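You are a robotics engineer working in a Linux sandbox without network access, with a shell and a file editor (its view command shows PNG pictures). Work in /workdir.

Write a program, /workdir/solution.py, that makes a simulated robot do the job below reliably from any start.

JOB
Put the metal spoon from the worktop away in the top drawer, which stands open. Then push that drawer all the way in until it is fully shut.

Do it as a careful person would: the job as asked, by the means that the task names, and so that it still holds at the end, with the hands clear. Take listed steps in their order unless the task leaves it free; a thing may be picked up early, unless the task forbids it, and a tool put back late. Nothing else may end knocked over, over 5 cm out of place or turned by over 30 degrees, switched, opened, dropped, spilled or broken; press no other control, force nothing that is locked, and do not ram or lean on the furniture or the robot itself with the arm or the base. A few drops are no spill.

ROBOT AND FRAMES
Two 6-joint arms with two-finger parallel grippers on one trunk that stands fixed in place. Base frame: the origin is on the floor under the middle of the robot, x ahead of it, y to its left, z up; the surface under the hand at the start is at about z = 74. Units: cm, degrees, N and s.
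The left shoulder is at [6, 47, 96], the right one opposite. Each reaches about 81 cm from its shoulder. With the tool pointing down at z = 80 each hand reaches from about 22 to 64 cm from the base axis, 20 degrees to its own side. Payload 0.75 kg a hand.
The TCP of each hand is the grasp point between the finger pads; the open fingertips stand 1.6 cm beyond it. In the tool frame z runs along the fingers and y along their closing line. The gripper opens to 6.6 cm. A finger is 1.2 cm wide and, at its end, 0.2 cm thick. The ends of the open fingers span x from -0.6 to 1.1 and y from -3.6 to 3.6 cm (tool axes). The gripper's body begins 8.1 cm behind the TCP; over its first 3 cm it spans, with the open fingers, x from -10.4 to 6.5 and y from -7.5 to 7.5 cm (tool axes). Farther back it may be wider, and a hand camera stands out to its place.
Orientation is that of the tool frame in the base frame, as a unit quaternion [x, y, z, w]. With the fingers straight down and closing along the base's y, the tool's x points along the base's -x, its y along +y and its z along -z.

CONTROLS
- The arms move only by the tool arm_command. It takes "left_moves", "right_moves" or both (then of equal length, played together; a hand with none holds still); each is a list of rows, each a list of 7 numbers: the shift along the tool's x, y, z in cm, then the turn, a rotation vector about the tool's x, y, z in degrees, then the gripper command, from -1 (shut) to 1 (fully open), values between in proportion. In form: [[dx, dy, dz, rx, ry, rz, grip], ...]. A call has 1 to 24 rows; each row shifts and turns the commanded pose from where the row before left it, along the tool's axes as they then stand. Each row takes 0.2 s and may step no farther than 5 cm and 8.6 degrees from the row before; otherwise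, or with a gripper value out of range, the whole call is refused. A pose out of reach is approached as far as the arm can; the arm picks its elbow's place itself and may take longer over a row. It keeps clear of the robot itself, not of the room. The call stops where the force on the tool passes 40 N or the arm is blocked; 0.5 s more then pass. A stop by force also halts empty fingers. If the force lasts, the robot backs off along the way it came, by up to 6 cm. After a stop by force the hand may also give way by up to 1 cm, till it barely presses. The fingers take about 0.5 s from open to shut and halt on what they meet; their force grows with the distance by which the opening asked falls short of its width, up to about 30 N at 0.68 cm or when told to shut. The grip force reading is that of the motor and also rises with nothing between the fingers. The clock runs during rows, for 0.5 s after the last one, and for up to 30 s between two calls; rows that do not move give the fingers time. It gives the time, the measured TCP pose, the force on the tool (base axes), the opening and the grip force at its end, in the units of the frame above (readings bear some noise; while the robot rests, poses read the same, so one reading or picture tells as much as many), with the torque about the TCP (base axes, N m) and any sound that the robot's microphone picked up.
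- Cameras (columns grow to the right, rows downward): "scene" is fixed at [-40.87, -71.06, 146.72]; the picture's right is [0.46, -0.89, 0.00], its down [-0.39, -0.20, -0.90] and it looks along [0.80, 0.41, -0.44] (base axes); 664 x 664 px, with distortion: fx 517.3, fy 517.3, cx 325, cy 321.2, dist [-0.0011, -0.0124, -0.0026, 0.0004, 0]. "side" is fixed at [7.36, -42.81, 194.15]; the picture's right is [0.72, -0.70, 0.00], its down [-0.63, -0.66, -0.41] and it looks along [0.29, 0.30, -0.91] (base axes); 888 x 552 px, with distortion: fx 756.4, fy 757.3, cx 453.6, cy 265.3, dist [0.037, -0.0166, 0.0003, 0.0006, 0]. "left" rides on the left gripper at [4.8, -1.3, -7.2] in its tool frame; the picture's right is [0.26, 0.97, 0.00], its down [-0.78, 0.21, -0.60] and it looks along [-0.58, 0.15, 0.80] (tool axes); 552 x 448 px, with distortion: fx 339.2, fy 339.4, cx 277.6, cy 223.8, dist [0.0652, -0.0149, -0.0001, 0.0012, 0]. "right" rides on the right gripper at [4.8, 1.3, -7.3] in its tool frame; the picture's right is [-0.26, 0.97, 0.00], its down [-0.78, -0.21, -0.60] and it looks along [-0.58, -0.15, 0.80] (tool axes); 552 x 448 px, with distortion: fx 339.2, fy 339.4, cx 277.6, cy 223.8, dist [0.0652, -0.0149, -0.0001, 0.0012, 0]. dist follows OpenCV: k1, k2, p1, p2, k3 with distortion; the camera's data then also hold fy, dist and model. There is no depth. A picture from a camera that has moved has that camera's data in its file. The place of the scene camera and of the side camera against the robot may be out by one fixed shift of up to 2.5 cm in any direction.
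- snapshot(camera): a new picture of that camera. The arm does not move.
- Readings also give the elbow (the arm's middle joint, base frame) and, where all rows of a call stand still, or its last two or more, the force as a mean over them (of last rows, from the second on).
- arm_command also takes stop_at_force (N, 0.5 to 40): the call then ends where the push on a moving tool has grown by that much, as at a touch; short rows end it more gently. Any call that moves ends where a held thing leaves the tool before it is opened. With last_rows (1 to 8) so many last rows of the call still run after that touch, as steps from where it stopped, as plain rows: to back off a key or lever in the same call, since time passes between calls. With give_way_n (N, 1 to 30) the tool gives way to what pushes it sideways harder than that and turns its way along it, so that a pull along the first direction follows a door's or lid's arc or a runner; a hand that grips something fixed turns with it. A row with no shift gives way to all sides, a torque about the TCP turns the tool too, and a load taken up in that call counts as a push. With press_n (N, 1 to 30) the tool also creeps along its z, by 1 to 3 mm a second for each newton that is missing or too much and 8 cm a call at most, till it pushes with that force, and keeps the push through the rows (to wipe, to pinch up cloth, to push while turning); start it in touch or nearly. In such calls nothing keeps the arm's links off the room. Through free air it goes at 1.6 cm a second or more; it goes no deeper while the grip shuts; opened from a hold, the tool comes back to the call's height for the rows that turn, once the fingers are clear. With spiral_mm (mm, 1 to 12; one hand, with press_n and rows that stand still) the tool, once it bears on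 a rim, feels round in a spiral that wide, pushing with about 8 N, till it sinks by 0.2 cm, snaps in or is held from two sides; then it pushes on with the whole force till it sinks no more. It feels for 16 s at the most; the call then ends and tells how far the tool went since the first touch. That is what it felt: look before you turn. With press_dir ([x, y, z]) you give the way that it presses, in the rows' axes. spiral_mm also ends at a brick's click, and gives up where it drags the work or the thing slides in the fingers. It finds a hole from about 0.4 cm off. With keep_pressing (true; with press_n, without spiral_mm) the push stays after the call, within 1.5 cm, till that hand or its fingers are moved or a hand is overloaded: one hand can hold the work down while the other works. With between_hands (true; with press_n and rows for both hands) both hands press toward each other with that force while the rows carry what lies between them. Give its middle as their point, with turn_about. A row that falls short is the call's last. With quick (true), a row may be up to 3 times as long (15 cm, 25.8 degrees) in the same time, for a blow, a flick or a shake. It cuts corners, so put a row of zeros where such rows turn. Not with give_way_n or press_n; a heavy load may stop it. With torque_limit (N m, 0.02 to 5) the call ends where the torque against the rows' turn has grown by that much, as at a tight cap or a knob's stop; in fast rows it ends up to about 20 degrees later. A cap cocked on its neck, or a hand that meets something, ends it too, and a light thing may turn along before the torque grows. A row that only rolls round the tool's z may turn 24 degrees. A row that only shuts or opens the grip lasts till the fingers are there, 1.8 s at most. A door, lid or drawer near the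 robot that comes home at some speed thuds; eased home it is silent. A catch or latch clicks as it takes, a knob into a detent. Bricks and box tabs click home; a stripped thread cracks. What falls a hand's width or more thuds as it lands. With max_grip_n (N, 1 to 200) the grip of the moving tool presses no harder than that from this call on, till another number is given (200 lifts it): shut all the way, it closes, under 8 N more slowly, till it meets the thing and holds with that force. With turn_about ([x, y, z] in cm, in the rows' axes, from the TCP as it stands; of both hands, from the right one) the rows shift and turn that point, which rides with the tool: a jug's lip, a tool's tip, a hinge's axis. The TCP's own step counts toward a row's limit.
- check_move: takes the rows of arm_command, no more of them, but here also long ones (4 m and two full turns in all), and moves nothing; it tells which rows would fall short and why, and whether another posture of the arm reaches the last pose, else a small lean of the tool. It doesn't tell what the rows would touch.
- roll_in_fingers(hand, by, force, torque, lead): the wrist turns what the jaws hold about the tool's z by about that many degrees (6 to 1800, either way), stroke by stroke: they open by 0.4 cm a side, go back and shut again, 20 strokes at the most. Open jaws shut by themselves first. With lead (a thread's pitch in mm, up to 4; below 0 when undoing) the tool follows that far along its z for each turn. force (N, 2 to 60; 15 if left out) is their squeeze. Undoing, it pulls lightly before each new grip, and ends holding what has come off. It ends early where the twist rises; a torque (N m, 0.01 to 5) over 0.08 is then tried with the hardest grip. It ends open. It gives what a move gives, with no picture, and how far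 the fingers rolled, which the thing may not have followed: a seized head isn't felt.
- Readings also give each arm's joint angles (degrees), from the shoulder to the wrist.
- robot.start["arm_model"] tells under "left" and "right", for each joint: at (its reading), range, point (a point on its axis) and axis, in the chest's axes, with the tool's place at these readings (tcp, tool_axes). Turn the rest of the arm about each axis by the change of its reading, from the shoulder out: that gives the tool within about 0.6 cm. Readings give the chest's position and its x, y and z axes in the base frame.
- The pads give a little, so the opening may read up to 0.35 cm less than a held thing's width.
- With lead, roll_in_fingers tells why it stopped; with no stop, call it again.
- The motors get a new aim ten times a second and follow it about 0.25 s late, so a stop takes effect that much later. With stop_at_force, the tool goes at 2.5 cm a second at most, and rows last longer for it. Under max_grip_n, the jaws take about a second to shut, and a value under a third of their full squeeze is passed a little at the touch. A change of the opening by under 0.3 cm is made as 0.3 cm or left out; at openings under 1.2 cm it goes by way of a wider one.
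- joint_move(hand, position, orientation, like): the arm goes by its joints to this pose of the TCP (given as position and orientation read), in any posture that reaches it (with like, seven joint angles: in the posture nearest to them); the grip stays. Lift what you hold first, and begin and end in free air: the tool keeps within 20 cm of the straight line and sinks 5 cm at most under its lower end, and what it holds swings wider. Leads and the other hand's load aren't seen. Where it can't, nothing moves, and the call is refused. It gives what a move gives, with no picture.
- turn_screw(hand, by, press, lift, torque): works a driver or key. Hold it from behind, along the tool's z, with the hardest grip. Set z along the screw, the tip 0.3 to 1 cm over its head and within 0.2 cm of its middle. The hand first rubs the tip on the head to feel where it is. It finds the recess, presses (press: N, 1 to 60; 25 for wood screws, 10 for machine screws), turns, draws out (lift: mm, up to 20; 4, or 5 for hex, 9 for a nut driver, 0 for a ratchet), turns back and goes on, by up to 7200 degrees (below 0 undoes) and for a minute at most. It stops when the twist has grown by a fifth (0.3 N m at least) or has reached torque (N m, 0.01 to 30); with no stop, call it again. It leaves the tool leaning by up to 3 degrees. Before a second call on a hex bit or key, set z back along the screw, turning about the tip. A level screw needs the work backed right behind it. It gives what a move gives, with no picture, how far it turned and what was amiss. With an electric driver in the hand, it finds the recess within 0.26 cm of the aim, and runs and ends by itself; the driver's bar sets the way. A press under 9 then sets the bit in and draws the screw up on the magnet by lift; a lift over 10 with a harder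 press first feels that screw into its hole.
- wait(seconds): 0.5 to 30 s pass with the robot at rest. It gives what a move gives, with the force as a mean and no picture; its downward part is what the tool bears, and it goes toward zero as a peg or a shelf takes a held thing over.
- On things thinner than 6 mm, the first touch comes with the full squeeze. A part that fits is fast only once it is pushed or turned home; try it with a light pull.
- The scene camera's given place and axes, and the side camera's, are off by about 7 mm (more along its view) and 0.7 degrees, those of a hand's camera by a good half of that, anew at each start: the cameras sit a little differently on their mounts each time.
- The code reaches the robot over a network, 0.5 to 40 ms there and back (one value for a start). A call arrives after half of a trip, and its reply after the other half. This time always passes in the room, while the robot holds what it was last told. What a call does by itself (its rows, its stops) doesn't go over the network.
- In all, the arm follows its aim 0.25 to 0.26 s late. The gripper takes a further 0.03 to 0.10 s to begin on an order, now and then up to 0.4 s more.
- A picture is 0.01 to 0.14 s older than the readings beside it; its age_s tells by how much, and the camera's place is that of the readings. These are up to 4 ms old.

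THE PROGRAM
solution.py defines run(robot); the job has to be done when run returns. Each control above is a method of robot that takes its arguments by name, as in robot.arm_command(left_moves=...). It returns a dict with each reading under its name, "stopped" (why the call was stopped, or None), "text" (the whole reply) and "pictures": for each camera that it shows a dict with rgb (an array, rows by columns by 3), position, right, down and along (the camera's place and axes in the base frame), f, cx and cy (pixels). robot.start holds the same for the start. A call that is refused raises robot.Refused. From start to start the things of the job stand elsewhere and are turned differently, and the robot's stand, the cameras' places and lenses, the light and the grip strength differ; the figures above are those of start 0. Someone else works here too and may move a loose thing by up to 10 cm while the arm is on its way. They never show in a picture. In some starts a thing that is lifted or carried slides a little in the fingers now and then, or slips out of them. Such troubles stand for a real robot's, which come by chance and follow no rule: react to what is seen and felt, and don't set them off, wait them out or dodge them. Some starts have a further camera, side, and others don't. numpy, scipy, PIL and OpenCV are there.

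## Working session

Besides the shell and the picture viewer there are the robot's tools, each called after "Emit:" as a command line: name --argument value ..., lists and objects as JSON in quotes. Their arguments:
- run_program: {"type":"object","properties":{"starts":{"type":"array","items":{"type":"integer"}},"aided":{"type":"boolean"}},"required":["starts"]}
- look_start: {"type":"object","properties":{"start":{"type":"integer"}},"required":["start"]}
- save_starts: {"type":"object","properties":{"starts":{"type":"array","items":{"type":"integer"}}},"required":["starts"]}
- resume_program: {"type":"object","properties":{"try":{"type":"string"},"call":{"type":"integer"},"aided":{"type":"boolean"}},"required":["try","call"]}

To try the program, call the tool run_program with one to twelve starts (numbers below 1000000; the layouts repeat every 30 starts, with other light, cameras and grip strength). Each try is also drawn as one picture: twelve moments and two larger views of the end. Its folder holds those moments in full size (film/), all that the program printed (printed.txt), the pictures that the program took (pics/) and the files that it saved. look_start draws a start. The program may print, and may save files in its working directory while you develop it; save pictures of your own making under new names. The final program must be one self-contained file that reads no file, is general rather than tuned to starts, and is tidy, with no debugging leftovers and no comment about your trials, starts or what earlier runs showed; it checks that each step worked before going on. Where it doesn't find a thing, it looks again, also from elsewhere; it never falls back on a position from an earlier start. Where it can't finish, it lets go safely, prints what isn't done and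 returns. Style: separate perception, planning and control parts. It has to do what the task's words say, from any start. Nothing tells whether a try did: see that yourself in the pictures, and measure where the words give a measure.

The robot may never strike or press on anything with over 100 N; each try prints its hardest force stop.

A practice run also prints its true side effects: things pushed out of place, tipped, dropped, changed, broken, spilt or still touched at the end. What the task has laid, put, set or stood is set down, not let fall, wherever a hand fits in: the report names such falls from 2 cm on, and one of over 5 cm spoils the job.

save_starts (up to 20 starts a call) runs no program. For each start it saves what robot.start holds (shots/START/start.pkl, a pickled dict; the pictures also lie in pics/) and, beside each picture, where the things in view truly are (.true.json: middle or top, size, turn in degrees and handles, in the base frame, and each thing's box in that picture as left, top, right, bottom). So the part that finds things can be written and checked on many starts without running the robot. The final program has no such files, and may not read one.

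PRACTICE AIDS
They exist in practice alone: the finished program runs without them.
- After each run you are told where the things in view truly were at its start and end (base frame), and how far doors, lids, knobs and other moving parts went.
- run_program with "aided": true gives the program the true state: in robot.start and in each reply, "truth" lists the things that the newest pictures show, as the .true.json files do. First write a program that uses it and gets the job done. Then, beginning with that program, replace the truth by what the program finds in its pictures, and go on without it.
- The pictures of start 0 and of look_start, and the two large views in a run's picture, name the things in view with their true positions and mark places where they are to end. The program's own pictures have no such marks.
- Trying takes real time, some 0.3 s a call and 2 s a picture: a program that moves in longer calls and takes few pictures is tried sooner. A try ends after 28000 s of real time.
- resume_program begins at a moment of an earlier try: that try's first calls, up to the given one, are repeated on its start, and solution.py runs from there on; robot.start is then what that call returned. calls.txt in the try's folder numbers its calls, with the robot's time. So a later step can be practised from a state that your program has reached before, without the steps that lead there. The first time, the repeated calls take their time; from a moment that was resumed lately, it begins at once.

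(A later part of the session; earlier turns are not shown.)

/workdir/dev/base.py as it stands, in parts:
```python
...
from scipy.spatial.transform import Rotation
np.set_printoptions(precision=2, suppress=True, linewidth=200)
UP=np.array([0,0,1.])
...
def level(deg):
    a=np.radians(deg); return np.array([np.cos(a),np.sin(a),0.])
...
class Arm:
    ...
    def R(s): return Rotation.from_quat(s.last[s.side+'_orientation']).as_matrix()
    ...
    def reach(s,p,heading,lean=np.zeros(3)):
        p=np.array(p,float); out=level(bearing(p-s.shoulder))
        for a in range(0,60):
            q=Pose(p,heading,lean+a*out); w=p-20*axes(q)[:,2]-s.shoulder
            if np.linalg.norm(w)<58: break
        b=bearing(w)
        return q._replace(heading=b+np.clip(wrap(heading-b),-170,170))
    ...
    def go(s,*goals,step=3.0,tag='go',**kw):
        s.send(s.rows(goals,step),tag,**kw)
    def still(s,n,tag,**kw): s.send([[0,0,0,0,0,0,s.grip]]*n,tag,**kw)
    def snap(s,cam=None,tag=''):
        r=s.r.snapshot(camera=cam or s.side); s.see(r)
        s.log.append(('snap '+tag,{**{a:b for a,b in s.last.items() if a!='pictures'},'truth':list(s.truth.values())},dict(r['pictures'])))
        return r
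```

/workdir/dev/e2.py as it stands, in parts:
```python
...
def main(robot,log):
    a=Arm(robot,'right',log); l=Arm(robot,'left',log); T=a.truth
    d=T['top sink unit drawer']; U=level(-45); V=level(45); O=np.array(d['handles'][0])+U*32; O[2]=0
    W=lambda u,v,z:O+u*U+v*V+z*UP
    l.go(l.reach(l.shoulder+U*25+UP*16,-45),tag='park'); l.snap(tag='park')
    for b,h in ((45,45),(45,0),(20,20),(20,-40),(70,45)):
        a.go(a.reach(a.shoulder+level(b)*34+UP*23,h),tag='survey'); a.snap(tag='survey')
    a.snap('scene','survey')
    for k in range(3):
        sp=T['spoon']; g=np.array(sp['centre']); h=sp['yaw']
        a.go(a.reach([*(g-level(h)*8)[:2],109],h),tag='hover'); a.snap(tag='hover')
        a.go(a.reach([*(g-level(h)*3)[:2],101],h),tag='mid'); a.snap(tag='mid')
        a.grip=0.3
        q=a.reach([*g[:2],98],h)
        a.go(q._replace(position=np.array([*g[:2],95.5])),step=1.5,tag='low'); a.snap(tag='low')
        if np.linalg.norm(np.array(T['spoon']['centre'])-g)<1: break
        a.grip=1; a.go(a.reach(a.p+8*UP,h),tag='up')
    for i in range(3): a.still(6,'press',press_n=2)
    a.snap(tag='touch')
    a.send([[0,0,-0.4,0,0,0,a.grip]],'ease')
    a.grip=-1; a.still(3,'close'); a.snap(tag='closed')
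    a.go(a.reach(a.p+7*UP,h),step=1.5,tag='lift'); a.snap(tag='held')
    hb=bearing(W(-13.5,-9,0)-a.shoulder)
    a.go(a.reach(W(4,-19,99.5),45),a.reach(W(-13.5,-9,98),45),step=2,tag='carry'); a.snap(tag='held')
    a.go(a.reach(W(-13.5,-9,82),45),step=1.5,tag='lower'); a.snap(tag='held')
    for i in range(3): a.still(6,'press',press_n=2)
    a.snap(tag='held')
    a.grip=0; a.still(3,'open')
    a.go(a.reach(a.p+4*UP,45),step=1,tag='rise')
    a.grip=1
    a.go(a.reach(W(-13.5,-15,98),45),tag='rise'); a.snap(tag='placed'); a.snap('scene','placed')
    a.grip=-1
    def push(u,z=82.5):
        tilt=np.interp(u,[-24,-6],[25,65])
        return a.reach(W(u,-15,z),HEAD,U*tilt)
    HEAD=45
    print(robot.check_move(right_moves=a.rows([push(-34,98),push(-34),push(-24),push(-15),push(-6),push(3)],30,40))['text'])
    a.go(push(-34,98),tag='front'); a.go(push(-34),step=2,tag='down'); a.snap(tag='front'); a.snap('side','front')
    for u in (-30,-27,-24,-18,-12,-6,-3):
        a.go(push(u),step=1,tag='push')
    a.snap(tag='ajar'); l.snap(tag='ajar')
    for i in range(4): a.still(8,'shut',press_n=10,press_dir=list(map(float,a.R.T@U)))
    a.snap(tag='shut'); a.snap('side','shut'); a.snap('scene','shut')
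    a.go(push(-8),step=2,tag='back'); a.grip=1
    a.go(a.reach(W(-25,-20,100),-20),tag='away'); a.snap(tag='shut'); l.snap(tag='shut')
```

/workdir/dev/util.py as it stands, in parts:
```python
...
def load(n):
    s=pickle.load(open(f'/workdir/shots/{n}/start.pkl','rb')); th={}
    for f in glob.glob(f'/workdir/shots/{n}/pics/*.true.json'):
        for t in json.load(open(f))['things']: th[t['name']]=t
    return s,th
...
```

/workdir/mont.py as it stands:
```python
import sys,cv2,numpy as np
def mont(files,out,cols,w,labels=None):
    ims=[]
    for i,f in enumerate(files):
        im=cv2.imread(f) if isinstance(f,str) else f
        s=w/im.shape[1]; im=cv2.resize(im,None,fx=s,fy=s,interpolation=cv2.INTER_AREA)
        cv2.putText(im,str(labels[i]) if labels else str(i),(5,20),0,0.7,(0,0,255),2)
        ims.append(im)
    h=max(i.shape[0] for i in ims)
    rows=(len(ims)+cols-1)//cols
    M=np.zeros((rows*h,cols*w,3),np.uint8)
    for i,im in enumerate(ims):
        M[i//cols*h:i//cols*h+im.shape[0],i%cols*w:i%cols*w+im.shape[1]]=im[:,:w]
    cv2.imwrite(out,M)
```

```bash
cd /workdir; head -34 runs/004_start1/printed.txt | cut -c1-230; cat > dev/showrun.py <<'E'
from util import *
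run=sys.argv[1]; sel=sys.argv[2].split(',') if len(sys.argv)>2 else None
log=pickle.load(open(glob.glob(f'/workdir/runs/{run}*/log.pkl')[0],'rb'))
ims=[];lab=[]
for i,(tag,r,P) in enumerate(log):
    for c,p in P.items():
        if sel is None or tag[5:] in sel or str(i) in sel: ims.append(p['rgb'][...,::-1].copy()); lab.append(f'{i} {tag[5:]} {c}')
cols=int(sys.argv[3]) if len(sys.argv)>3 else 6
mont(ims,'/workdir/v/a.png',cols,min(552,1900//cols),lab)
E
cd dev; python3 showrun.py 004
```

```text
park    t=2.4 p=[ 24.05  29.08 112.04] h=-45 ln=[-0. -0.] F=[8.2, -9.5, 6.8] w=6.59 q=[ 45. -19.  98.   0. 101.  -0.] dr=32.0 sp=[48.6, -36.1, 91.9],0 
survey  t=4.4 p=[ 29.83 -23.14 119.09] h=45 ln=[0. 0.] F=[-10.4, -10.8, -15.8] w=6.59 q=[ 45.   1.  62.   0. 116.   0.] dr=32.0 sp=[48.6, -36.1, 91.9],0 
survey  t=6.4 p=[ 30.07 -22.92 119.03] h=0 ln=[-0. -0.] F=[-8.6, -9.8, -14.4] w=6.59 q=[ 45.   3.  61.  -0. 117.  44.] dr=32.0 sp=[48.6, -36.1, 91.9],0 
survey  t=7.9 p=[ 38.06 -35.17 118.65] h=20 ln=[-1. -0.] F=[-8.2, -3.5, -11.7] w=6.59 q=[ 20.   3.  62.   0. 116.   0.] dr=32.0 sp=[48.6, -36.1, 91.9],0 
survey  t=10.3 p=[ 38.23 -35.31 118.73] h=-40 ln=[-0.  0.] F=[8.9, 4.4, 5.6] w=6.59 q=[ 20.   3.  62.   0. 116.  59.] dr=32.0 sp=[48.6, -36.1, 91.9],0 
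survey  t=13.4 p=[ 17.5  -15.11 119.17] h=44 ln=[ 2. -0.] F=[-4.9, -14.5, -15.3] w=6.59 q=[ 71.   2.  62.  -2. 116.  26.] dr=32.0 sp=[48.6, -36.1, 91.9],0 
hover   t=18.4 p=[ 56.29 -33.93 108.65] h=184 ln=[11.  3.] F=[-24.3, -5.2, -13.0] w=6.59 q=[  14.   28.   46.    0.   94. -170.] dr=32.0 sp=[48.6, -36.1, 91.9],0 
mid     t=19.8 p=[ 52.03 -35.51  99.74] h=184 ln=[-1. -0.] F=[22.4, 7.0, 4.9] w=6.59 q=[  14.   25.   67.    0.   90. -170.] dr=32.0 sp=[48.6, -36.1, 91.9],0 
low     t=21.1 p=[ 48.68 -36.16  95.79] h=184 ln=[-0. -0.] F=[19.7, 4.4, 1.4] w=4.29 q=[  14.   18.   85.   -0.   77. -170.] dr=32.0 sp=[46.6, -40.6, 91.9],17 
up      t=22.2 p=[ 48.33 -36.24 103.24] h=184 ln=[-0. -0.] F=[-0.3, -1.5, -8.1] w=6.59 q=[  14.   16.   74.   -0.   90. -170.] dr=32.0 sp=[46.6, -40.6, 91.9],17 
hover   t=27.6 p=[ 50.84 -37.07 107.59] h=19 ln=[4. 1.] F=[-19.5, -4.5, -11.4] w=6.59 q=[12. 18. 62.  0. 96. -7.] dr=32.0 sp=[46.6, -40.6, 91.9],17 
hover   t=33.1 p=[ 53.74 -37.99 110.38] h=-146 ln=[6. 1.] F=[-21.4, -3.5, -13.2] w=6.59 q=[ 10.  25.  46.   0. 103. 156.] dr=32.0 sp=[46.6, -40.6, 91.9],17 
hover   t=34.0 p=[ 53.9  -38.02 110.61] h=-159 ln=[6. 2.] F=[-24.3, -4.0, -15.3] w=6.59 q=[ 10.  26.  45.   0. 104. 170.] dr=32.0 sp=[46.6, -40.6, 91.9],17 
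mid     t=35.4 p=[ 49.79 -39.69 100.  ] h=-161 ln=[-1. -0.] F=[20.6, 4.5, 4.5] w=6.59 q=[  9.  18.  77.   0.  86. 170.] dr=32.0 sp=[46.6, -40.6, 91.9],17 
low     t=36.7 p=[ 46.58 -40.42  95.65] h=-161 ln=[0. 0.] F=[17.2, 3.8, 1.8] w=4.29 q=[  9.  12.  94.   0.  74. 170.] dr=32.0 sp=[46.6, -40.6, 91.9],17 
press   t=38.5 p=[ 46.59 -40.46  95.29] h=-161 ln=[1. 0.] F=[14.1, 3.1, 2.3] w=4.29 q=[  9.  12.  95.   0.  72. 170.] dr=32.0 sp=[46.6, -40.6, 91.9],17 
press   t=40.2 p=[ 46.58 -40.47  94.9 ] h=-161 ln=[1. 0.] F=[11.9, 1.8, 4.8] w=4.29 q=[  9.  12.  96.   0.  71. 170.] dr=32.0 sp=[46.6, -40.6, 91.9],17 
press   t=41.9 p=[ 46.56 -40.48  94.51] h=-161 ln=[1. 0.] F=[6.0, 1.7, 4.2] w=4.29 q=[  9.  12.  96.   0.  70. 170.] dr=32.0 sp=[46.6, -40.6, 91.9],17 
ease    t=42.7 p=[ 46.52 -40.49  94.51] h=-161 ln=[1. 0.] F=[-0.7, 0.6, -2.1] w=4.29 q=[  9.  12.  96.   0.  70. 170.] dr=32.0 sp=[46.6, -40.6, 91.9],17 
close   t=44.4 p=[ 46.45 -40.52  94.51] h=-161 ln=[1. 0.] F=[-5.5, -0.9, -3.8] w=0.0 q=[  9.  12.  96.   0.  70. 170.] dr=32.0 sp=[46.6, -40.6, 91.9],17 
lift    t=46.0 p=[ 46.43 -40.56 100.55] h=-161 ln=[-1. -0.] F=[-2.0, -1.0, -9.3] w=0.0 q=[  9.  11.  86.   0.  84. 170.] dr=32.0 sp=[46.6, -40.6, 91.9],17 
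carry   t=51.3 p=[ 50.73 -31.34 101.2 ] h=3 ln=[ 2. -0.] F=[-20.8, -6.9, -8.7] w=0.0 q=[20. 22. 68. -1. 88. 16.] dr=32.0 sp=[46.6, -40.6, 91.9],17 
carry   t=55.2 p=[46.76 -9.43 99.4 ] h=45 ln=[6. 4.] F=[-20.5, -20.3, -9.2] w=0.0 q=[43. 38. 46. -2. 89. -2.] dr=32.0 sp=[46.6, -40.6, 91.9],17 
lower   t=58.2 p=[46.53 -9.03 82.1 ] h=45 ln=[ 0. -0.] F=[-9.9, -7.7, 3.1] w=0.0 q=[43. 50. 57. -1. 73. -2.] dr=32.0 sp=[46.6, -40.6, 91.9],17 
press   t=59.9 p=[46.75 -8.93 81.26] h=45 ln=[1. 0.] F=[2.2, 3.4, 5.5] w=0.0 q=[43. 51. 57. -1. 72. -2.] dr=32.0 sp=[46.6, -40.6, 91.9],17 
press   t=61.6 p=[46.8  -8.85 80.27] h=45 ln=[1. 0.] F=[4.6, 5.3, 4.7] w=0.0 q=[43. 52. 57. -0. 71. -2.] dr=32.0 sp=[46.6, -40.6, 91.9],17 
press   t=63.4 p=[46.83 -8.85 79.16] h=45 ln=[1. 0.] F=[4.0, 4.2, 4.4] w=0.0 q=[43. 53. 57. -0. 69. -2.] dr=32.0 sp=[46.6, -40.6, 91.9],17 
open    t=65.1 p=[46.84 -8.8  79.13] h=45 ln=[1. 0.] F=[-2.8, -2.0, -0.3] w=3.31 q=[43. 53. 57. -0. 69. -2.] dr=32.0 sp=[46.6, -40.6, 91.9],17 
rise    t=66.5 p=[46.19 -9.51 80.32] h=45 ln=[-2. -2.] F=[-2.5, -2.3, -8.3] w=3.31 q=[43. 53. 55.  0. 75. -2.] dr=32.0 sp=[46.6, -40.6, 91.9],17 
rise    t=68.4 p=[ 42.47 -13.36  98.38] h=45 ln=[0. 0.] F=[7.6, 9.2, -3.3] w=6.59 q=[43. 28. 64.  0. 87. -2.] dr=32.0 sp=[46.6, -40.6, 91.9],17 
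every row is in reach
front   t=70.4 p=[27.98  0.5  99.65] h=44 ln=[ 21. -11.] F=[-7.5, -26.1, -8.1] w=0.0 q=[ 74.  39.  46. -24.  99.  26.] dr=32.0 sp=[46.6, -40.6, 91.9],17 
down    t=72.7 p=[27.95  1.21 82.82] h=45 ln=[ 18. -18.] F=[-6.7, -20.9, 3.6] w=0.0 q=[ 74.  54.  52. -22.  87.  32.] dr=32.0 sp=[46.6, -40.6, 91.9],17 
push    t=74.3 p=[30.54 -1.96 80.38] h=45 ln=[ 17. -19.] F=[9.0, 25.1, -6.3] w=0.0 q=[ 70.  52.  61. -22.  81.  31.] dr=32.0 sp=[46.6, -40.6, 91.9],17 
```

View /workdir/v/a.png

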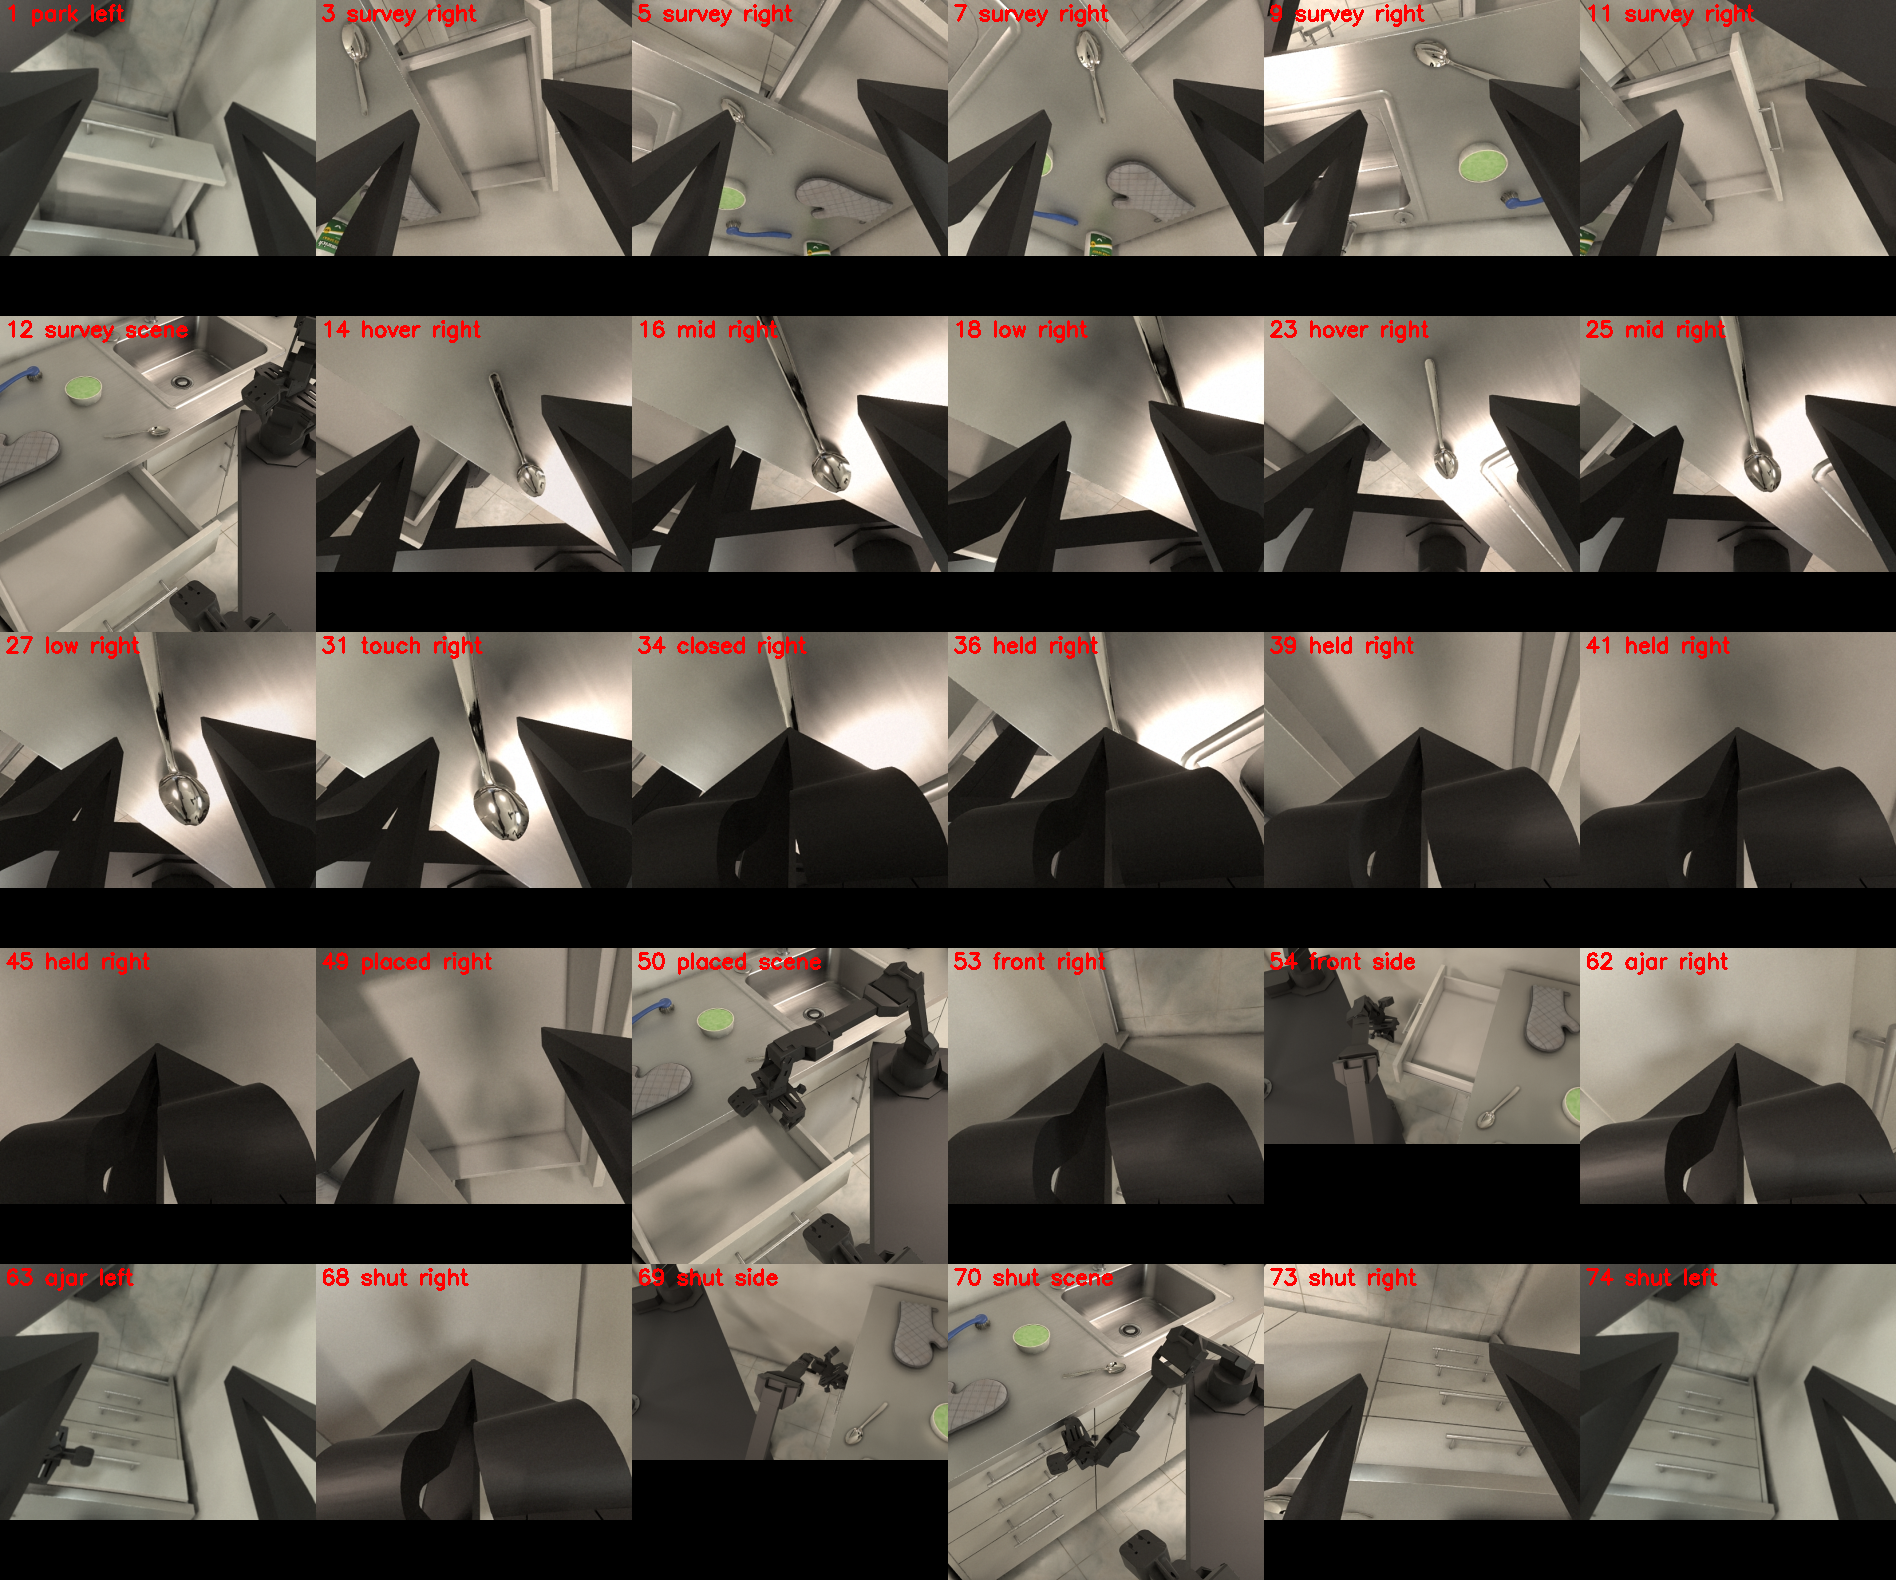

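```bash
cd /workdir; python3 - <<'E'
s=open('dev/e2.py').read()
s=s.replace("for i in range(3): a.still(6,'press',press_n=2)","press(a)")
s=s.replace("((45,45),(45,0),(20,20),(20,-40),(70,45))","((60,45),(40,40),(15,15),(15,-30))")
s=s.replace("a.go(a.reach([*(g-level(h)*8)[:2],109],h),tag='hover')","a.go(a.reach([*(g-level(h)*8)[:2],109]+rng.normal(size=3)*[1.5,1.5,1],h+rng.normal()*6),tag='hover')")
s=s.replace("a.go(a.reach([*(g-level(h)*3)[:2],101],h),tag='mid')","a.go(a.reach([*(g-level(h)*4)[:2],101]+rng.normal(size=3)*[.7,.7,.5],h+rng.normal()*3),tag='mid')")
s=s.replace("T=a.truth\n","T=a.truth; rng=np.random.default_rng(int(abs(a.p[0])*100))\n")
s=s.replace("a.go(a.reach(W(-13.5,-15,98),45),tag='rise')","a.go(a.reach(W(-13.5,-12,90),45),a.reach(W(-13.5,-19,100),45),tag='rise')")
s=s.replace("for u in (-30,-27,-24,-18,-12,-6,-3):\n        a.go(push(u),step=1,tag='push')","a.go(push(-24),push(-6),push(-1),step=1,tag='push')")
s=s.replace("for i in range(4): a.still(8,'shut',press_n=10,press_dir=list(map(float,a.R.T@U)))","for i in range(4): a.go(push((a.p-O)@U+1.5),step=.3,tag='shut')")
s=s.replace("a.snap(tag='ajar'); l.snap(tag='ajar')","l.snap(tag='ajar')").replace("a.snap(tag='shut'); a.snap('side','shut'); a.snap('scene','shut')","").replace("a.snap(tag='front'); a.snap('side','front')","pass")
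s=s.replace("a.go(a.reach(W(-25,-20,100),-20),tag='away'); a.snap(tag='shut'); l.snap(tag='shut')","a.go(a.reach(W(-25,-14,104),-25),tag='away'); a.snap(tag='shut'); l.snap(tag='shut'); a.snap('scene','shut')")
s+='''
def press(a):
    for i in range(8):
        z=a.p[2]; a.still(8,'press',press_n=5)
        if z-a.p[2]<0.12: break
'''
open('dev/e2.py','w').write(s)
E
cat dev/base.py dev/e2.py > solution.py
```

```text
(no output)
```

Emit:
run_program --starts '[2,9,23]' --aided true

```text
start 2: the program ran to its end; ended at 76 s after 55 calls; force stops 0; side effects: none; picture: runs/005_start2/film.png
truly, at the start (base frame, cm): spoon middle [41.0, -49.2, 91.9], turned 123.0 degrees; top sink unit drawer inside top [58.4, -15.3, 76.8], turned -135.0 degrees; top sink unit drawer middle [53.7, -10.6, 78.7], slid to 32.0 (shut 0.0, open 47.5); tub of dish soap paste middle [64.3, -48.7, 92.7], turned -135.0 degrees
truly, at the end (base frame, cm): spoon middle [66.6, -35.5, 77.7], turned 44.0 degrees; top sink unit drawer middle [76.3, -33.3, 78.7], slid to -0.0 (shut 0.0, open 47.5)
truly, parts that move: top sink unit drawer slides from 0 (shut) to 475 (open) mm: 320 at the start, 0 to 320 on the way, -0 at the end; tap spout turns from 0 (shut) to 60 (open) degrees: 0 at the start, 0 to 0 on the way, 0 at the end; second sink unit drawer slides from 0 (shut) to 475 (open) mm: 0 at the start, 0 to 0 on the way, 0 at the end; third sink unit drawer slides from 0 (shut) to 475 (open) mm: 0 at the start, 0 to 0 on the way, 0 at the end
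. 39. 76. -1. 64. -2.] dr=32.0 sp=[43.4, -12.6, 81.9],1 
press   t=40.4 p=[ 43.44 -12.38  80.05] h=45 ln=[1. 0.] F=[3.0, 2.7, 4.0] w=0.48 q=[43. 42. 77. -1. 61. -2.] dr=32.0 sp=[43.4, -12.5, 79.4],2 
press   t=42.6 p=[ 43.57 -12.31  78.23] h=45 ln=[1. 0.] F=[2.2, 2.5, 15.0] w=0.48 q=[43. 44. 77. -1. 58. -2.] dr=32.0 sp=[43.5, -12.5, 77.6],2 
press   t=44.7 p=[ 43.57 -12.31  78.23] h=45 ln=[1. 0.] F=[0.9, 0.9, 10.1] w=0.48 q=[43. 44. 77. -0. 58. -2.] dr=32.0 sp=[43.5, -12.5, 77.6],2 
open    t=46.5 p=[ 43.46 -12.22  78.26] h=45 ln=[1. 0.] F=[0.5, -0.2, -1.3] w=3.28 q=[43. 44. 77. -1. 58. -2.] dr=31.95 sp=[43.6, -12.5, 77.6],4 
rise    t=47.9 p=[ 42.67 -13.05  79.49] h=45 ln=[-2. -2.] F=[-1.0, 0.4, -9.3] w=3.28 q=[43. 43. 76.  0. 64. -2.] dr=31.95 sp=[43.6, -12.5, 77.6],4 
rise    t=50.2 p=[ 36.23 -19.56 100.62] h=45 ln=[1. 1.] F=[13.2, 11.7, 1.6] w=6.57 q=[42.  9. 89.  0. 81. -3.] dr=31.95 sp=[43.6, -12.5, 77.6],4 
every row is in reach
front   t=52.3 p=[24.59 -3.06 98.99] h=45 ln=[ 18. -17.] F=[-4.9, -20.3, -5.2] w=0.0 q=[ 76.  33.  59. -22. 100.  29.] dr=31.95 sp=[43.6, -12.5, 77.6],4 
down    t=54.6 p=[24.56 -2.12 82.83] h=44 ln=[ 18. -18.] F=[0.6, 2.9, 4.5] w=0.0 q=[ 76.  44.  71. -22.  79.  38.] dr=31.95 sp=[43.6, -12.5, 77.6],4 
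push    t=60.0 p=[ 40.08 -18.07  82.26] h=46 ln=[ 38. -37.] F=[-3.1, 3.6, 3.4] w=0.0 q=[ 60.  41.  92. -53.  75.  43.] dr=14.02 sp=[56.3, -25.2, 77.6],4 
push    t=62.5 p=[ 47.26 -25.23  81.99] h=46 ln=[ 46. -45.] F=[0.7, 7.6, 0.5] w=0.0 q=[ 50.  44.  96. -70.  74.  47.] dr=3.72 sp=[63.6, -32.5, 77.6],4 
shut    t=64.3 p=[ 48.05 -26.29  81.93] h=46 ln=[ 46. -46.] F=[4.9, 14.1, -5.2] w=0.0 q=[ 49.  44.  96. -71.  74.  47.] dr=2.42 sp=[64.5, -33.4, 77.6],4 
shut    t=66.0 p=[ 49.14 -28.09  81.85] h=45 ln=[ 45. -47.] F=[9.3, 11.6, -11.2] w=0.0 q=[ 46.  44.  96. -71.  72.  47.] dr=0.0 sp=[66.6, -35.5, 77.7],17  heard: click
shut    t=67.8 p=[ 49.75 -28.06  81.96] h=46 ln=[ 46. -46.] F=[-4.6, 14.2, -8.2] w=0.0 q=[ 46.  44.  96. -72.  71.  46.] dr=-0.0 sp=[66.6, -35.5, 77.7],17 
shut    t=69.5 p=[ 49.93 -27.91  81.96] h=46 ln=[ 46. -45.] F=[-21.8, 16.2, -9.4] w=0.0 q=[ 46.  44.  96. -72.  70.  46.] dr=-0.0 sp=[66.6, -35.5, 77.7],17 
back    t=71.2 p=[ 44.83 -23.    83.08] h=43 ln=[ 44. -45.] F=[-0.4, -2.2, -8.9] w=0.0 q=[ 54.  42.  94. -64.  77.  47.] dr=-0.0 sp=[66.6, -35.5, 77.7],17 
away    t=75.6 p=[ 31.2   -8.22 103.85] h=-24 ln=[ 1. -0.] F=[-0.7, 1.9, -7.1] w=6.59 q=[57. 21. 66. -0. 94. 82.] dr=-0.0 sp=[66.6, -35.5, 77.7],17

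start 9: the program ran to its end; ended at 73 s after 54 calls; force stops 0; side effects: none; picture: runs/005_start9/film.png
truly, at the start (base frame, cm): spoon middle [58.1, -33.5, 91.9], turned 96.0 degrees; top sink unit drawer inside top [61.9, -11.8, 76.8], turned -135.0 degrees; top sink unit drawer middle [57.2, -7.1, 78.7], slid to 32.0 (shut 0.0, open 47.5); tub of dish soap paste middle [67.0, -51.7, 92.7], turned -135.0 degrees
truly, at the end (base frame, cm): spoon middle [69.8, -31.5, 77.7], turned 45.0 degrees; top sink unit drawer middle [79.9, -29.7, 78.7], slid to -0.0 (shut 0.0, open 47.5)
truly, parts that move: top sink unit drawer slides from 0 (shut) to 475 (open) mm: 320 at the start, 0 to 320 on the way, -0 at the end; second sink unit drawer slides from 0 (shut) to 475 (open) mm: 0 at the start, 0 to 0 on the way, 0 at the end; third sink unit drawer slides from 0 (shut) to 475 (open) mm: 0 at the start, 0 to 0 on the way, 0 at the end
=[1.5, 1.5, 4.7] w=0.47 q=[43. 50. 57. -0. 73. -2.] dr=32.0 sp=[46.6, -8.8, 81.6],2 
press   t=36.9 p=[46.97 -8.89 79.88] h=45 ln=[1. 0.] F=[1.8, 2.8, 3.9] w=0.47 q=[43. 52. 57. -0. 70. -2.] dr=32.0 sp=[46.7, -8.7, 79.2],2 
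press   t=39.1 p=[47.03 -8.81 78.35] h=45 ln=[1. 0.] F=[0.4, 0.9, 12.5] w=0.47 q=[43. 54. 57. -0. 68. -2.] dr=32.0 sp=[46.8, -8.6, 77.6],0 
press   t=41.2 p=[47.05 -8.78 78.35] h=45 ln=[1. 1.] F=[-6.7, -4.7, 9.8] w=0.47 q=[43. 54. 57. -0. 68. -2.] dr=32.0 sp=[46.8, -8.6, 77.6],0 
open    t=43.4 p=[47.07 -8.78 78.37] h=45 ln=[1. 0.] F=[-3.7, -4.4, 1.0] w=3.28 q=[43. 54. 57. -0. 68. -2.] dr=32.0 sp=[46.8, -8.6, 77.6],0 
rise    t=44.8 p=[46.35 -9.4  79.52] h=45 ln=[-2. -2.] F=[-4.5, -3.0, -7.1] w=3.28 q=[43. 54. 55.  0. 74. -2.] dr=32.0 sp=[46.8, -8.6, 77.6],0 
rise    t=47.1 p=[ 39.85 -16.17 100.28] h=45 ln=[1. 1.] F=[14.1, 13.6, 1.7] w=6.58 q=[42. 19. 75.  0. 85. -2.] dr=32.0 sp=[46.8, -8.6, 77.6],0 
every row is in reach
front   t=49.4 p=[27.56  0.51 99.3 ] h=45 ln=[ 21. -12.] F=[-7.5, -23.2, -7.4] w=0.0 q=[ 74.  39.  48. -24.  99.  27.] dr=32.0 sp=[46.8, -8.6, 77.6],0 
down    t=51.7 p=[27.94  1.08 82.67] h=45 ln=[ 18. -18.] F=[-6.8, -22.2, 2.1] w=0.0 q=[ 74.  54.  53. -22.  87.  32.] dr=32.0 sp=[46.8, -8.6, 77.6],0 
push    t=57.1 p=[ 43.57 -14.35  82.23] h=45 ln=[ 38. -36.] F=[-1.2, 4.1, 2.9] w=0.0 q=[ 59.  48.  77. -52.  78.  36.] dr=15.03 sp=[58.8, -20.6, 77.6],0 
push    t=59.6 p=[ 50.81 -21.65  81.66] h=45 ln=[ 46. -45.] F=[3.4, 10.8, 0.4] w=0.0 q=[ 50.  51.  80. -67.  76.  40.] dr=4.6 sp=[66.2, -28.0, 77.6],0 
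shut    t=61.4 p=[ 51.54 -22.66  81.76] h=46 ln=[ 46. -46.] F=[5.3, 13.3, -5.7] w=0.0 q=[ 49.  51.  80. -68.  76.  39.] dr=3.36 sp=[67.1, -28.8, 77.6],0 
shut    t=63.1 p=[ 52.54 -24.05  81.87] h=46 ln=[ 46. -47.] F=[9.3, 12.6, -10.6] w=0.0 q=[ 47.  51.  81. -70.  75.  38.] dr=1.63 sp=[68.3, -30.0, 77.6],0 
shut    t=64.9 p=[ 53.6  -25.3   82.23] h=44 ln=[ 45. -47.] F=[0.2, 5.9, -9.5] w=0.0 q=[ 45.  51.  81. -70.  75.  38.] dr=0.0 sp=[69.8, -31.5, 77.7],17  heard: click
shut    t=66.6 p=[ 54.17 -24.78  82.37] h=46 ln=[ 46. -44.] F=[-3.0, 17.6, -8.6] w=0.0 q=[ 45.  50.  81. -71.  72.  38.] dr=-0.0 sp=[69.8, -31.5, 77.7],17 
back    t=68.4 p=[ 47.74 -19.05  83.07] h=44 ln=[ 44. -44.] F=[-2.3, -4.4, -4.8] w=0.0 q=[ 54.  49.  80. -62.  80.  39.] dr=-0.0 sp=[69.8, -31.5, 77.7],17 
away    t=72.9 p=[ 34.71  -4.69 104.75] h=-25 ln=[2. 2.] F=[-8.8, -11.8, -9.5] w=6.6 q=[56. 32. 46. -0. 99. 81.] dr=-0.0 sp=[69.8, -31.5, 77.7],17

start 23: the program ran to its end; ended at 79 s after 62 calls; force stops 0; side effects: none; picture: runs/005_start23/film.png
truly, at the start (base frame, cm): spoon middle [50.6, -44.6, 91.9], turned 165.0 degrees; top sink unit drawer inside top [65.4, -15.3, 76.8], turned -135.0 degrees; top sink unit drawer middle [60.8, -10.6, 78.7], slid to 32.0 (shut 0.0, open 47.5)
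truly, at the end (base frame, cm): spoon middle [74.1, -35.2, 77.7], turned 41.0 degrees; top sink unit drawer middle [83.4, -33.3, 78.7], slid to -0.0 (shut 0.0, open 47.5)
truly, parts that move: top sink unit drawer slides from 0 (shut) to 475 (open) mm: 320 at the start, -0 to 321.4 on the way, -0 at the end; second sink unit drawer slides from 0 (shut) to 475 (open) mm: 0 at the start, 0 to 0 on the way, 0 at the end; third sink unit drawer slides from 0 (shut) to 475 (open) mm: 0 at the start, 0 to 0 on the way, 0 at the end
] dr=32.0 sp=[50.5, -12.3, 81.3],23 
press   t=44.6 p=[ 50.42 -12.28  80.14] h=45 ln=[1. 0.] F=[2.4, 2.1, 4.6] w=0.58 q=[38. 53. 54. -0. 72. -7.] dr=32.0 sp=[50.8, -12.1, 79.3],24 
press   t=46.7 p=[ 50.57 -12.2   78.62] h=45 ln=[1. 0.] F=[-2.5, -2.1, 11.2] w=0.58 q=[38. 54. 55. -0. 70. -7.] dr=32.0 sp=[50.9, -12.0, 77.7],25 
press   t=48.8 p=[ 50.59 -12.2   78.62] h=45 ln=[1. 0.] F=[-6.4, -4.6, 10.7] w=0.58 q=[38. 54. 55. -0. 70. -7.] dr=32.0 sp=[50.9, -12.0, 77.8],25 
open    t=50.2 p=[ 50.87 -12.55  78.52] h=45 ln=[1. 0.] F=[0.2, -1.4, 7.7] w=3.22 q=[38. 55. 55. -1. 70. -7.] dr=32.14 sp=[51.2, -12.4, 77.7],17 
rise    t=51.5 p=[ 49.97 -12.81  79.9 ] h=45 ln=[-2. -1.] F=[-8.8, -5.5, -5.0] w=3.26 q=[38. 55. 52.  0. 76. -7.] dr=32.14 sp=[51.2, -12.4, 77.7],17 
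rise    t=53.8 p=[ 43.21 -19.64 100.27] h=45 ln=[1. 0.] F=[16.2, 12.8, 2.7] w=6.58 q=[36. 20. 73.  0. 86. -9.] dr=32.14 sp=[51.2, -12.4, 77.7],17 
every row is in reach
front   t=55.7 p=[31.2  -2.91 98.98] h=45 ln=[ 18. -17.] F=[-8.6, -25.2, -6.3] w=0.0 q=[ 69.  39.  49. -24. 102.  21.] dr=32.14 sp=[51.2, -12.4, 77.7],17 
down    t=58.0 p=[31.48 -1.96 83.32] h=45 ln=[ 18. -17.] F=[1.2, 4.8, 4.7] w=0.0 q=[ 69.  48.  62. -23.  81.  30.] dr=32.14 sp=[51.2, -12.4, 77.7],17 
push    t=63.4 p=[ 47.21 -18.36  82.13] h=45 ln=[ 38. -37.] F=[0.2, 5.5, 3.0] w=0.0 q=[ 53.  46.  81. -55.  74.  35.] dr=14.71 sp=[63.5, -24.7, 77.7],17 
push    t=65.9 p=[ 54.25 -25.59  82.02] h=46 ln=[ 46. -46.] F=[1.7, 7.6, 2.2] w=0.0 q=[ 44.  50.  82. -71.  72.  38.] dr=4.66 sp=[70.7, -31.8, 77.7],17 
shut    t=67.6 p=[ 55.15 -26.66  82.12] h=45 ln=[ 45. -46.] F=[-17.9, -7.7, 5.3] w=0.0 q=[ 42.  50.  81. -72.  72.  37.] dr=3.26 sp=[71.6, -32.8, 77.7],17 
shut    t=69.4 p=[ 56.54 -27.75  82.61] h=45 ln=[ 46. -47.] F=[-13.0, -7.5, 5.4] w=0.0 q=[ 40.  50.  80. -73.  71.  36.] dr=1.5 sp=[72.9, -34.0, 77.7],17 
shut    t=71.2 p=[ 57.65 -28.78  82.57] h=45 ln=[ 46. -46.] F=[-13.5, -6.5, 6.0] w=0.0 q=[ 39.  50.  80. -74.  69.  36.] dr=-0.0 sp=[74.1, -35.2, 77.7],17  heard: click
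shut    t=72.9 p=[ 58.05 -28.45  82.49] h=46 ln=[ 47. -45.] F=[-29.8, -4.9, 8.9] w=0.0 q=[ 38.  51.  80. -74.  68.  36.] dr=-0.0 sp=[74.1, -35.2, 77.7],17 
back    t=74.6 p=[ 50.91 -22.67  81.32] h=45 ln=[ 42. -45.] F=[6.5, 5.6, -6.3] w=0.0 q=[ 48.  50.  81. -65.  75.  37.] dr=-0.0 sp=[74.1, -35.2, 77.7],17 
away    t=79.0 p=[ 37.96  -8.42 104.57] h=-25 ln=[1. 0.] F=[-11.2, -12.3, -10.0] w=6.59 q=[ 50.  31.  48.  -0. 101.  75.] dr=-0.0 sp=[74.1, -35.2, 77.7],17
```

```bash
cd /workdir; for r in runs/005_*; do echo $r; grep -v 'survey\|park' $r/printed.txt | sed '/carry/,$d' | cut -c1-170; done; sed -i 's/^np.set_printoptions/import builtins\n_f=open("trace.txt","w")\ndef print(*a): builtins.print(*a,file=_f,flush=True)\nnp.set_printoptions/' dev/base.py; cat dev/base.py dev/e2.py > solution.py
```

```text
runs/005_start2
hover   t=14.6 p=[ 46.05 -55.45 110.7 ] h=122 ln=[0. 0.] F=[-11.5, 3.5, -6.4] w=6.59 q=[ -12.   11.   67.    0.  102. -134.] dr=32.0 sp=[41.0, -49.2, 91.9],0 
mid     t=16.0 p=[ 43.85 -53.12 101.04] h=118 ln=[-1.  0.] F=[17.3, -4.1, 3.2] w=6.59 q=[  -9.    6.   92.    0.   83. -127.] dr=32.0 sp=[41.0, -49.2, 91.9],0 
low     t=17.6 p=[ 40.98 -49.28  95.49] h=123 ln=[ 0. -0.] F=[15.8, -1.8, 1.1] w=4.3 q=[  -4.    2.  109.   -0.   69. -126.] dr=32.0 sp=[41.0, -49.2, 91.9],0 
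press   t=19.8 p=[ 40.98 -49.23  94.39] h=123 ln=[ 2. -0.] F=[6.0, -0.9, 3.9] w=4.3 q=[  -4.    2.  111.   -0.   66. -126.] dr=32.0 sp=[41.0, -49.2, 91.9],0 
press   t=21.9 p=[ 41.1  -49.22  93.04] h=123 ln=[ 2. -0.] F=[0.9, -0.7, 5.8] w=4.3 q=[  -4.    2.  113.   -0.   63. -126.] dr=32.0 sp=[41.0, -49.2, 91.9],0 
press   t=24.1 p=[ 41.13 -49.25  92.68] h=123 ln=[ 2. -0.] F=[-3.0, 0.8, 3.9] w=4.28 q=[  -4.    3.  113.   -0.   62. -126.] dr=32.0 sp=[41.0, -49.2, 91.9],0 
press   t=26.2 p=[ 41.13 -49.25  92.68] h=123 ln=[ 2. -0.] F=[-1.6, 0.9, 7.3] w=4.28 q=[  -3.    3.  113.   -0.   62. -126.] dr=32.0 sp=[41.0, -49.2, 91.9],0 
ease    t=27.0 p=[ 40.98 -49.21  92.66] h=123 ln=[ 2. -0.] F=[-7.4, 0.7, -1.2] w=4.3 q=[  -3.    3.  113.   -0.   62. -126.] dr=32.0 sp=[41.0, -49.2, 91.9],0 
close   t=28.5 p=[ 40.98 -49.22  92.66] h=123 ln=[ 2. -1.] F=[-3.7, -0.4, 0.6] w=0.48 q=[  -3.    3.  113.   -0.   62. -126.] dr=32.0 sp=[41.0, -49.2, 91.9],1 
lift    t=30.1 p=[ 40.95 -49.29  98.43] h=123 ln=[-2. -0.] F=[1.8, -1.4, -8.3] w=0.48 q=[  -4.    1.  103.   -0.   78. -126.] dr=32.0 sp=[40.9, -49.3, 97.7],3 
runs/005_start23
hover   t=14.5 p=[ 53.25 -46.74 110.82] h=127 ln=[ 6. -0.] F=[-20.0, -0.1, -10.1] w=6.59 q=[   0.   21.   52.   -0.  101. -126.] dr=32.0 sp=[50.6, -44.6, 91.9],0 
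hover   t=16.0 p=[ 56.17 -48.45 109.01] h=160 ln=[ 8. -0.] F=[-24.2, 1.3, -13.2] w=6.59 q=[  -2.   27.   46.    0.   99. -161.] dr=32.0 sp=[50.6, -44.6, 91.9],0 
mid     t=17.3 p=[ 55.74 -46.35 100.86] h=163 ln=[1. 0.] F=[4.6, -0.6, 7.0] w=6.59 q=[   1.   28.   59.    0.   92. -162.] dr=32.0 sp=[50.6, -44.6, 91.9],0 
low     t=19.1 p=[ 50.64 -44.6   93.7 ] h=165 ln=[-2. -0.] F=[20.8, 1.1, 0.6] w=4.3 q=[   3.   21.   84.   -0.   76. -162.] dr=32.0 sp=[57.6, -48.3, 91.9],0 
up      t=20.2 p=[ 50.44 -44.52 101.14] h=165 ln=[-0.  0.] F=[-0.9, 0.6, -8.0] w=6.59 q=[   3.   18.   76.    0.   87. -162.] dr=32.0 sp=[57.5, -48.5, 91.9],14 
hover   t=21.9 p=[ 62.56 -50.48 110.85] h=162 ln=[26. -2.] F=[-23.9, 2.2, -12.3] w=6.59 q=[  -4.   28.   45.    0.   81. -166.] dr=32.0 sp=[57.5, -48.5, 91.9],14 
mid     t=23.2 p=[ 62.37 -50.24 100.97] h=167 ln=[11. -0.] F=[-29.5, 1.2, -11.2] w=6.59 q=[  -3.   38.   44.    0.   88. -170.] dr=32.0 sp=[57.5, -48.5, 91.9],14 
low     t=24.9 p=[ 57.56 -48.56  93.65] h=166 ln=[-2. -0.] F=[27.8, -1.4, 2.3] w=4.3 q=[  -2.   36.   60.   -0.   86. -168.] dr=32.0 sp=[57.5, -48.5, 91.9],14 
press   t=27.1 p=[ 57.54 -48.49  92.68] h=166 ln=[-1. -0.] F=[18.1, -2.6, 10.1] w=4.26 q=[  -2.   35.   64.   -0.   82. -168.] dr=32.0 sp=[57.5, -48.5, 91.9],14 
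press   t=29.2 p=[ 57.54 -48.49  92.67] h=166 ln=[-0. -0.] F=[15.6, -1.4, 10.7] w=4.26 q=[  -2.   35.   64.   -0.   82. -168.] dr=32.0 sp=[57.5, -48.5, 91.9],14 
ease    t=29.9 p=[ 57.53 -48.49  92.68] h=166 ln=[-0. -0.] F=[2.2, -1.3, 2.8] w=4.26 q=[  -2.   35.   64.   -0.   82. -168.] dr=32.0 sp=[57.5, -48.5, 91.9],14 
close   t=31.2 p=[ 57.54 -48.46  92.68] h=166 ln=[-0. -0.] F=[9.2, -1.9, 4.3] w=0.61 q=[  -2.   35.   64.   -0.   82. -168.] dr=32.0 sp=[57.5, -48.3, 91.9],12 
lift    t=32.7 p=[ 57.36 -48.39  98.05] h=166 ln=[-2.  0.] F=[-5.1, 0.7, -9.1] w=0.61 q=[  -2.   35.   54.    0.   94. -168.] dr=32.0 sp=[57.3, -48.2, 97.2],14 
runs/005_start9
hover   t=14.2 p=[ 57.99 -40.79 109.44] h=96 ln=[14.  1.] F=[-17.3, -1.5, -6.6] w=6.6 q=[  7.  27.  46.  -0.  94. -89.] dr=32.0 sp=[58.1, -33.5, 91.9],0 
mid     t=15.4 p=[ 59.36 -38.29 101.73] h=93 ln=[6. 1.] F=[-19.7, -3.4, -6.6] w=6.6 q=[  9.  36.  46.   0.  93. -84.] dr=32.0 sp=[58.1, -33.5, 91.9],0 
low     t=17.2 p=[ 58.22 -33.47  95.76] h=96 ln=[1. 0.] F=[4.2, 0.6, 5.3] w=4.29 q=[ 15.  39.  51.  -0.  89. -81.] dr=32.0 sp=[58.1, -33.5, 91.9],0 
press   t=19.4 p=[ 58.34 -33.42  93.32] h=96 ln=[1. 0.] F=[1.8, -0.7, 5.5] w=4.29 q=[ 15.  40.  54.  -0.  85. -81.] dr=32.0 sp=[58.1, -33.5, 91.9],0 
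press   t=21.5 p=[ 58.3  -33.44  92.66] h=96 ln=[1. 0.] F=[-5.6, -1.6, 4.7] w=4.29 q=[ 15.  39.  56.  -0.  83. -81.] dr=32.0 sp=[58.1, -33.5, 91.9],0 
press   t=23.7 p=[ 58.3  -33.44  92.66] h=96 ln=[2. 0.] F=[-10.1, -3.0, 3.7] w=4.29 q=[ 15.  39.  56.  -0.  83. -81.] dr=32.0 sp=[58.1, -33.5, 91.9],0 
ease    t=24.5 p=[ 58.17 -33.4   92.69] h=96 ln=[1. 0.] F=[-15.8, -4.4, -0.8] w=4.29 q=[ 15.  39.  56.   0.  84. -81.] dr=32.0 sp=[58.1, -33.5, 91.9],0 
close   t=25.8 p=[ 58.16 -33.4   92.65] h=96 ln=[1. 0.] F=[-20.0, -5.4, 1.2] w=0.47 q=[ 15.  39.  56.   0.  84. -81.] dr=32.0 sp=[58.2, -33.5, 91.9],1 
lift    t=27.4 p=[ 58.17 -33.38  97.58] h=96 ln=[1. 0.] F=[-5.7, -2.1, -8.1] w=0.47 q=[ 15.  40.  46.   0.  94. -81.] dr=32.0 sp=[58.2, -33.5, 96.8],1 
```

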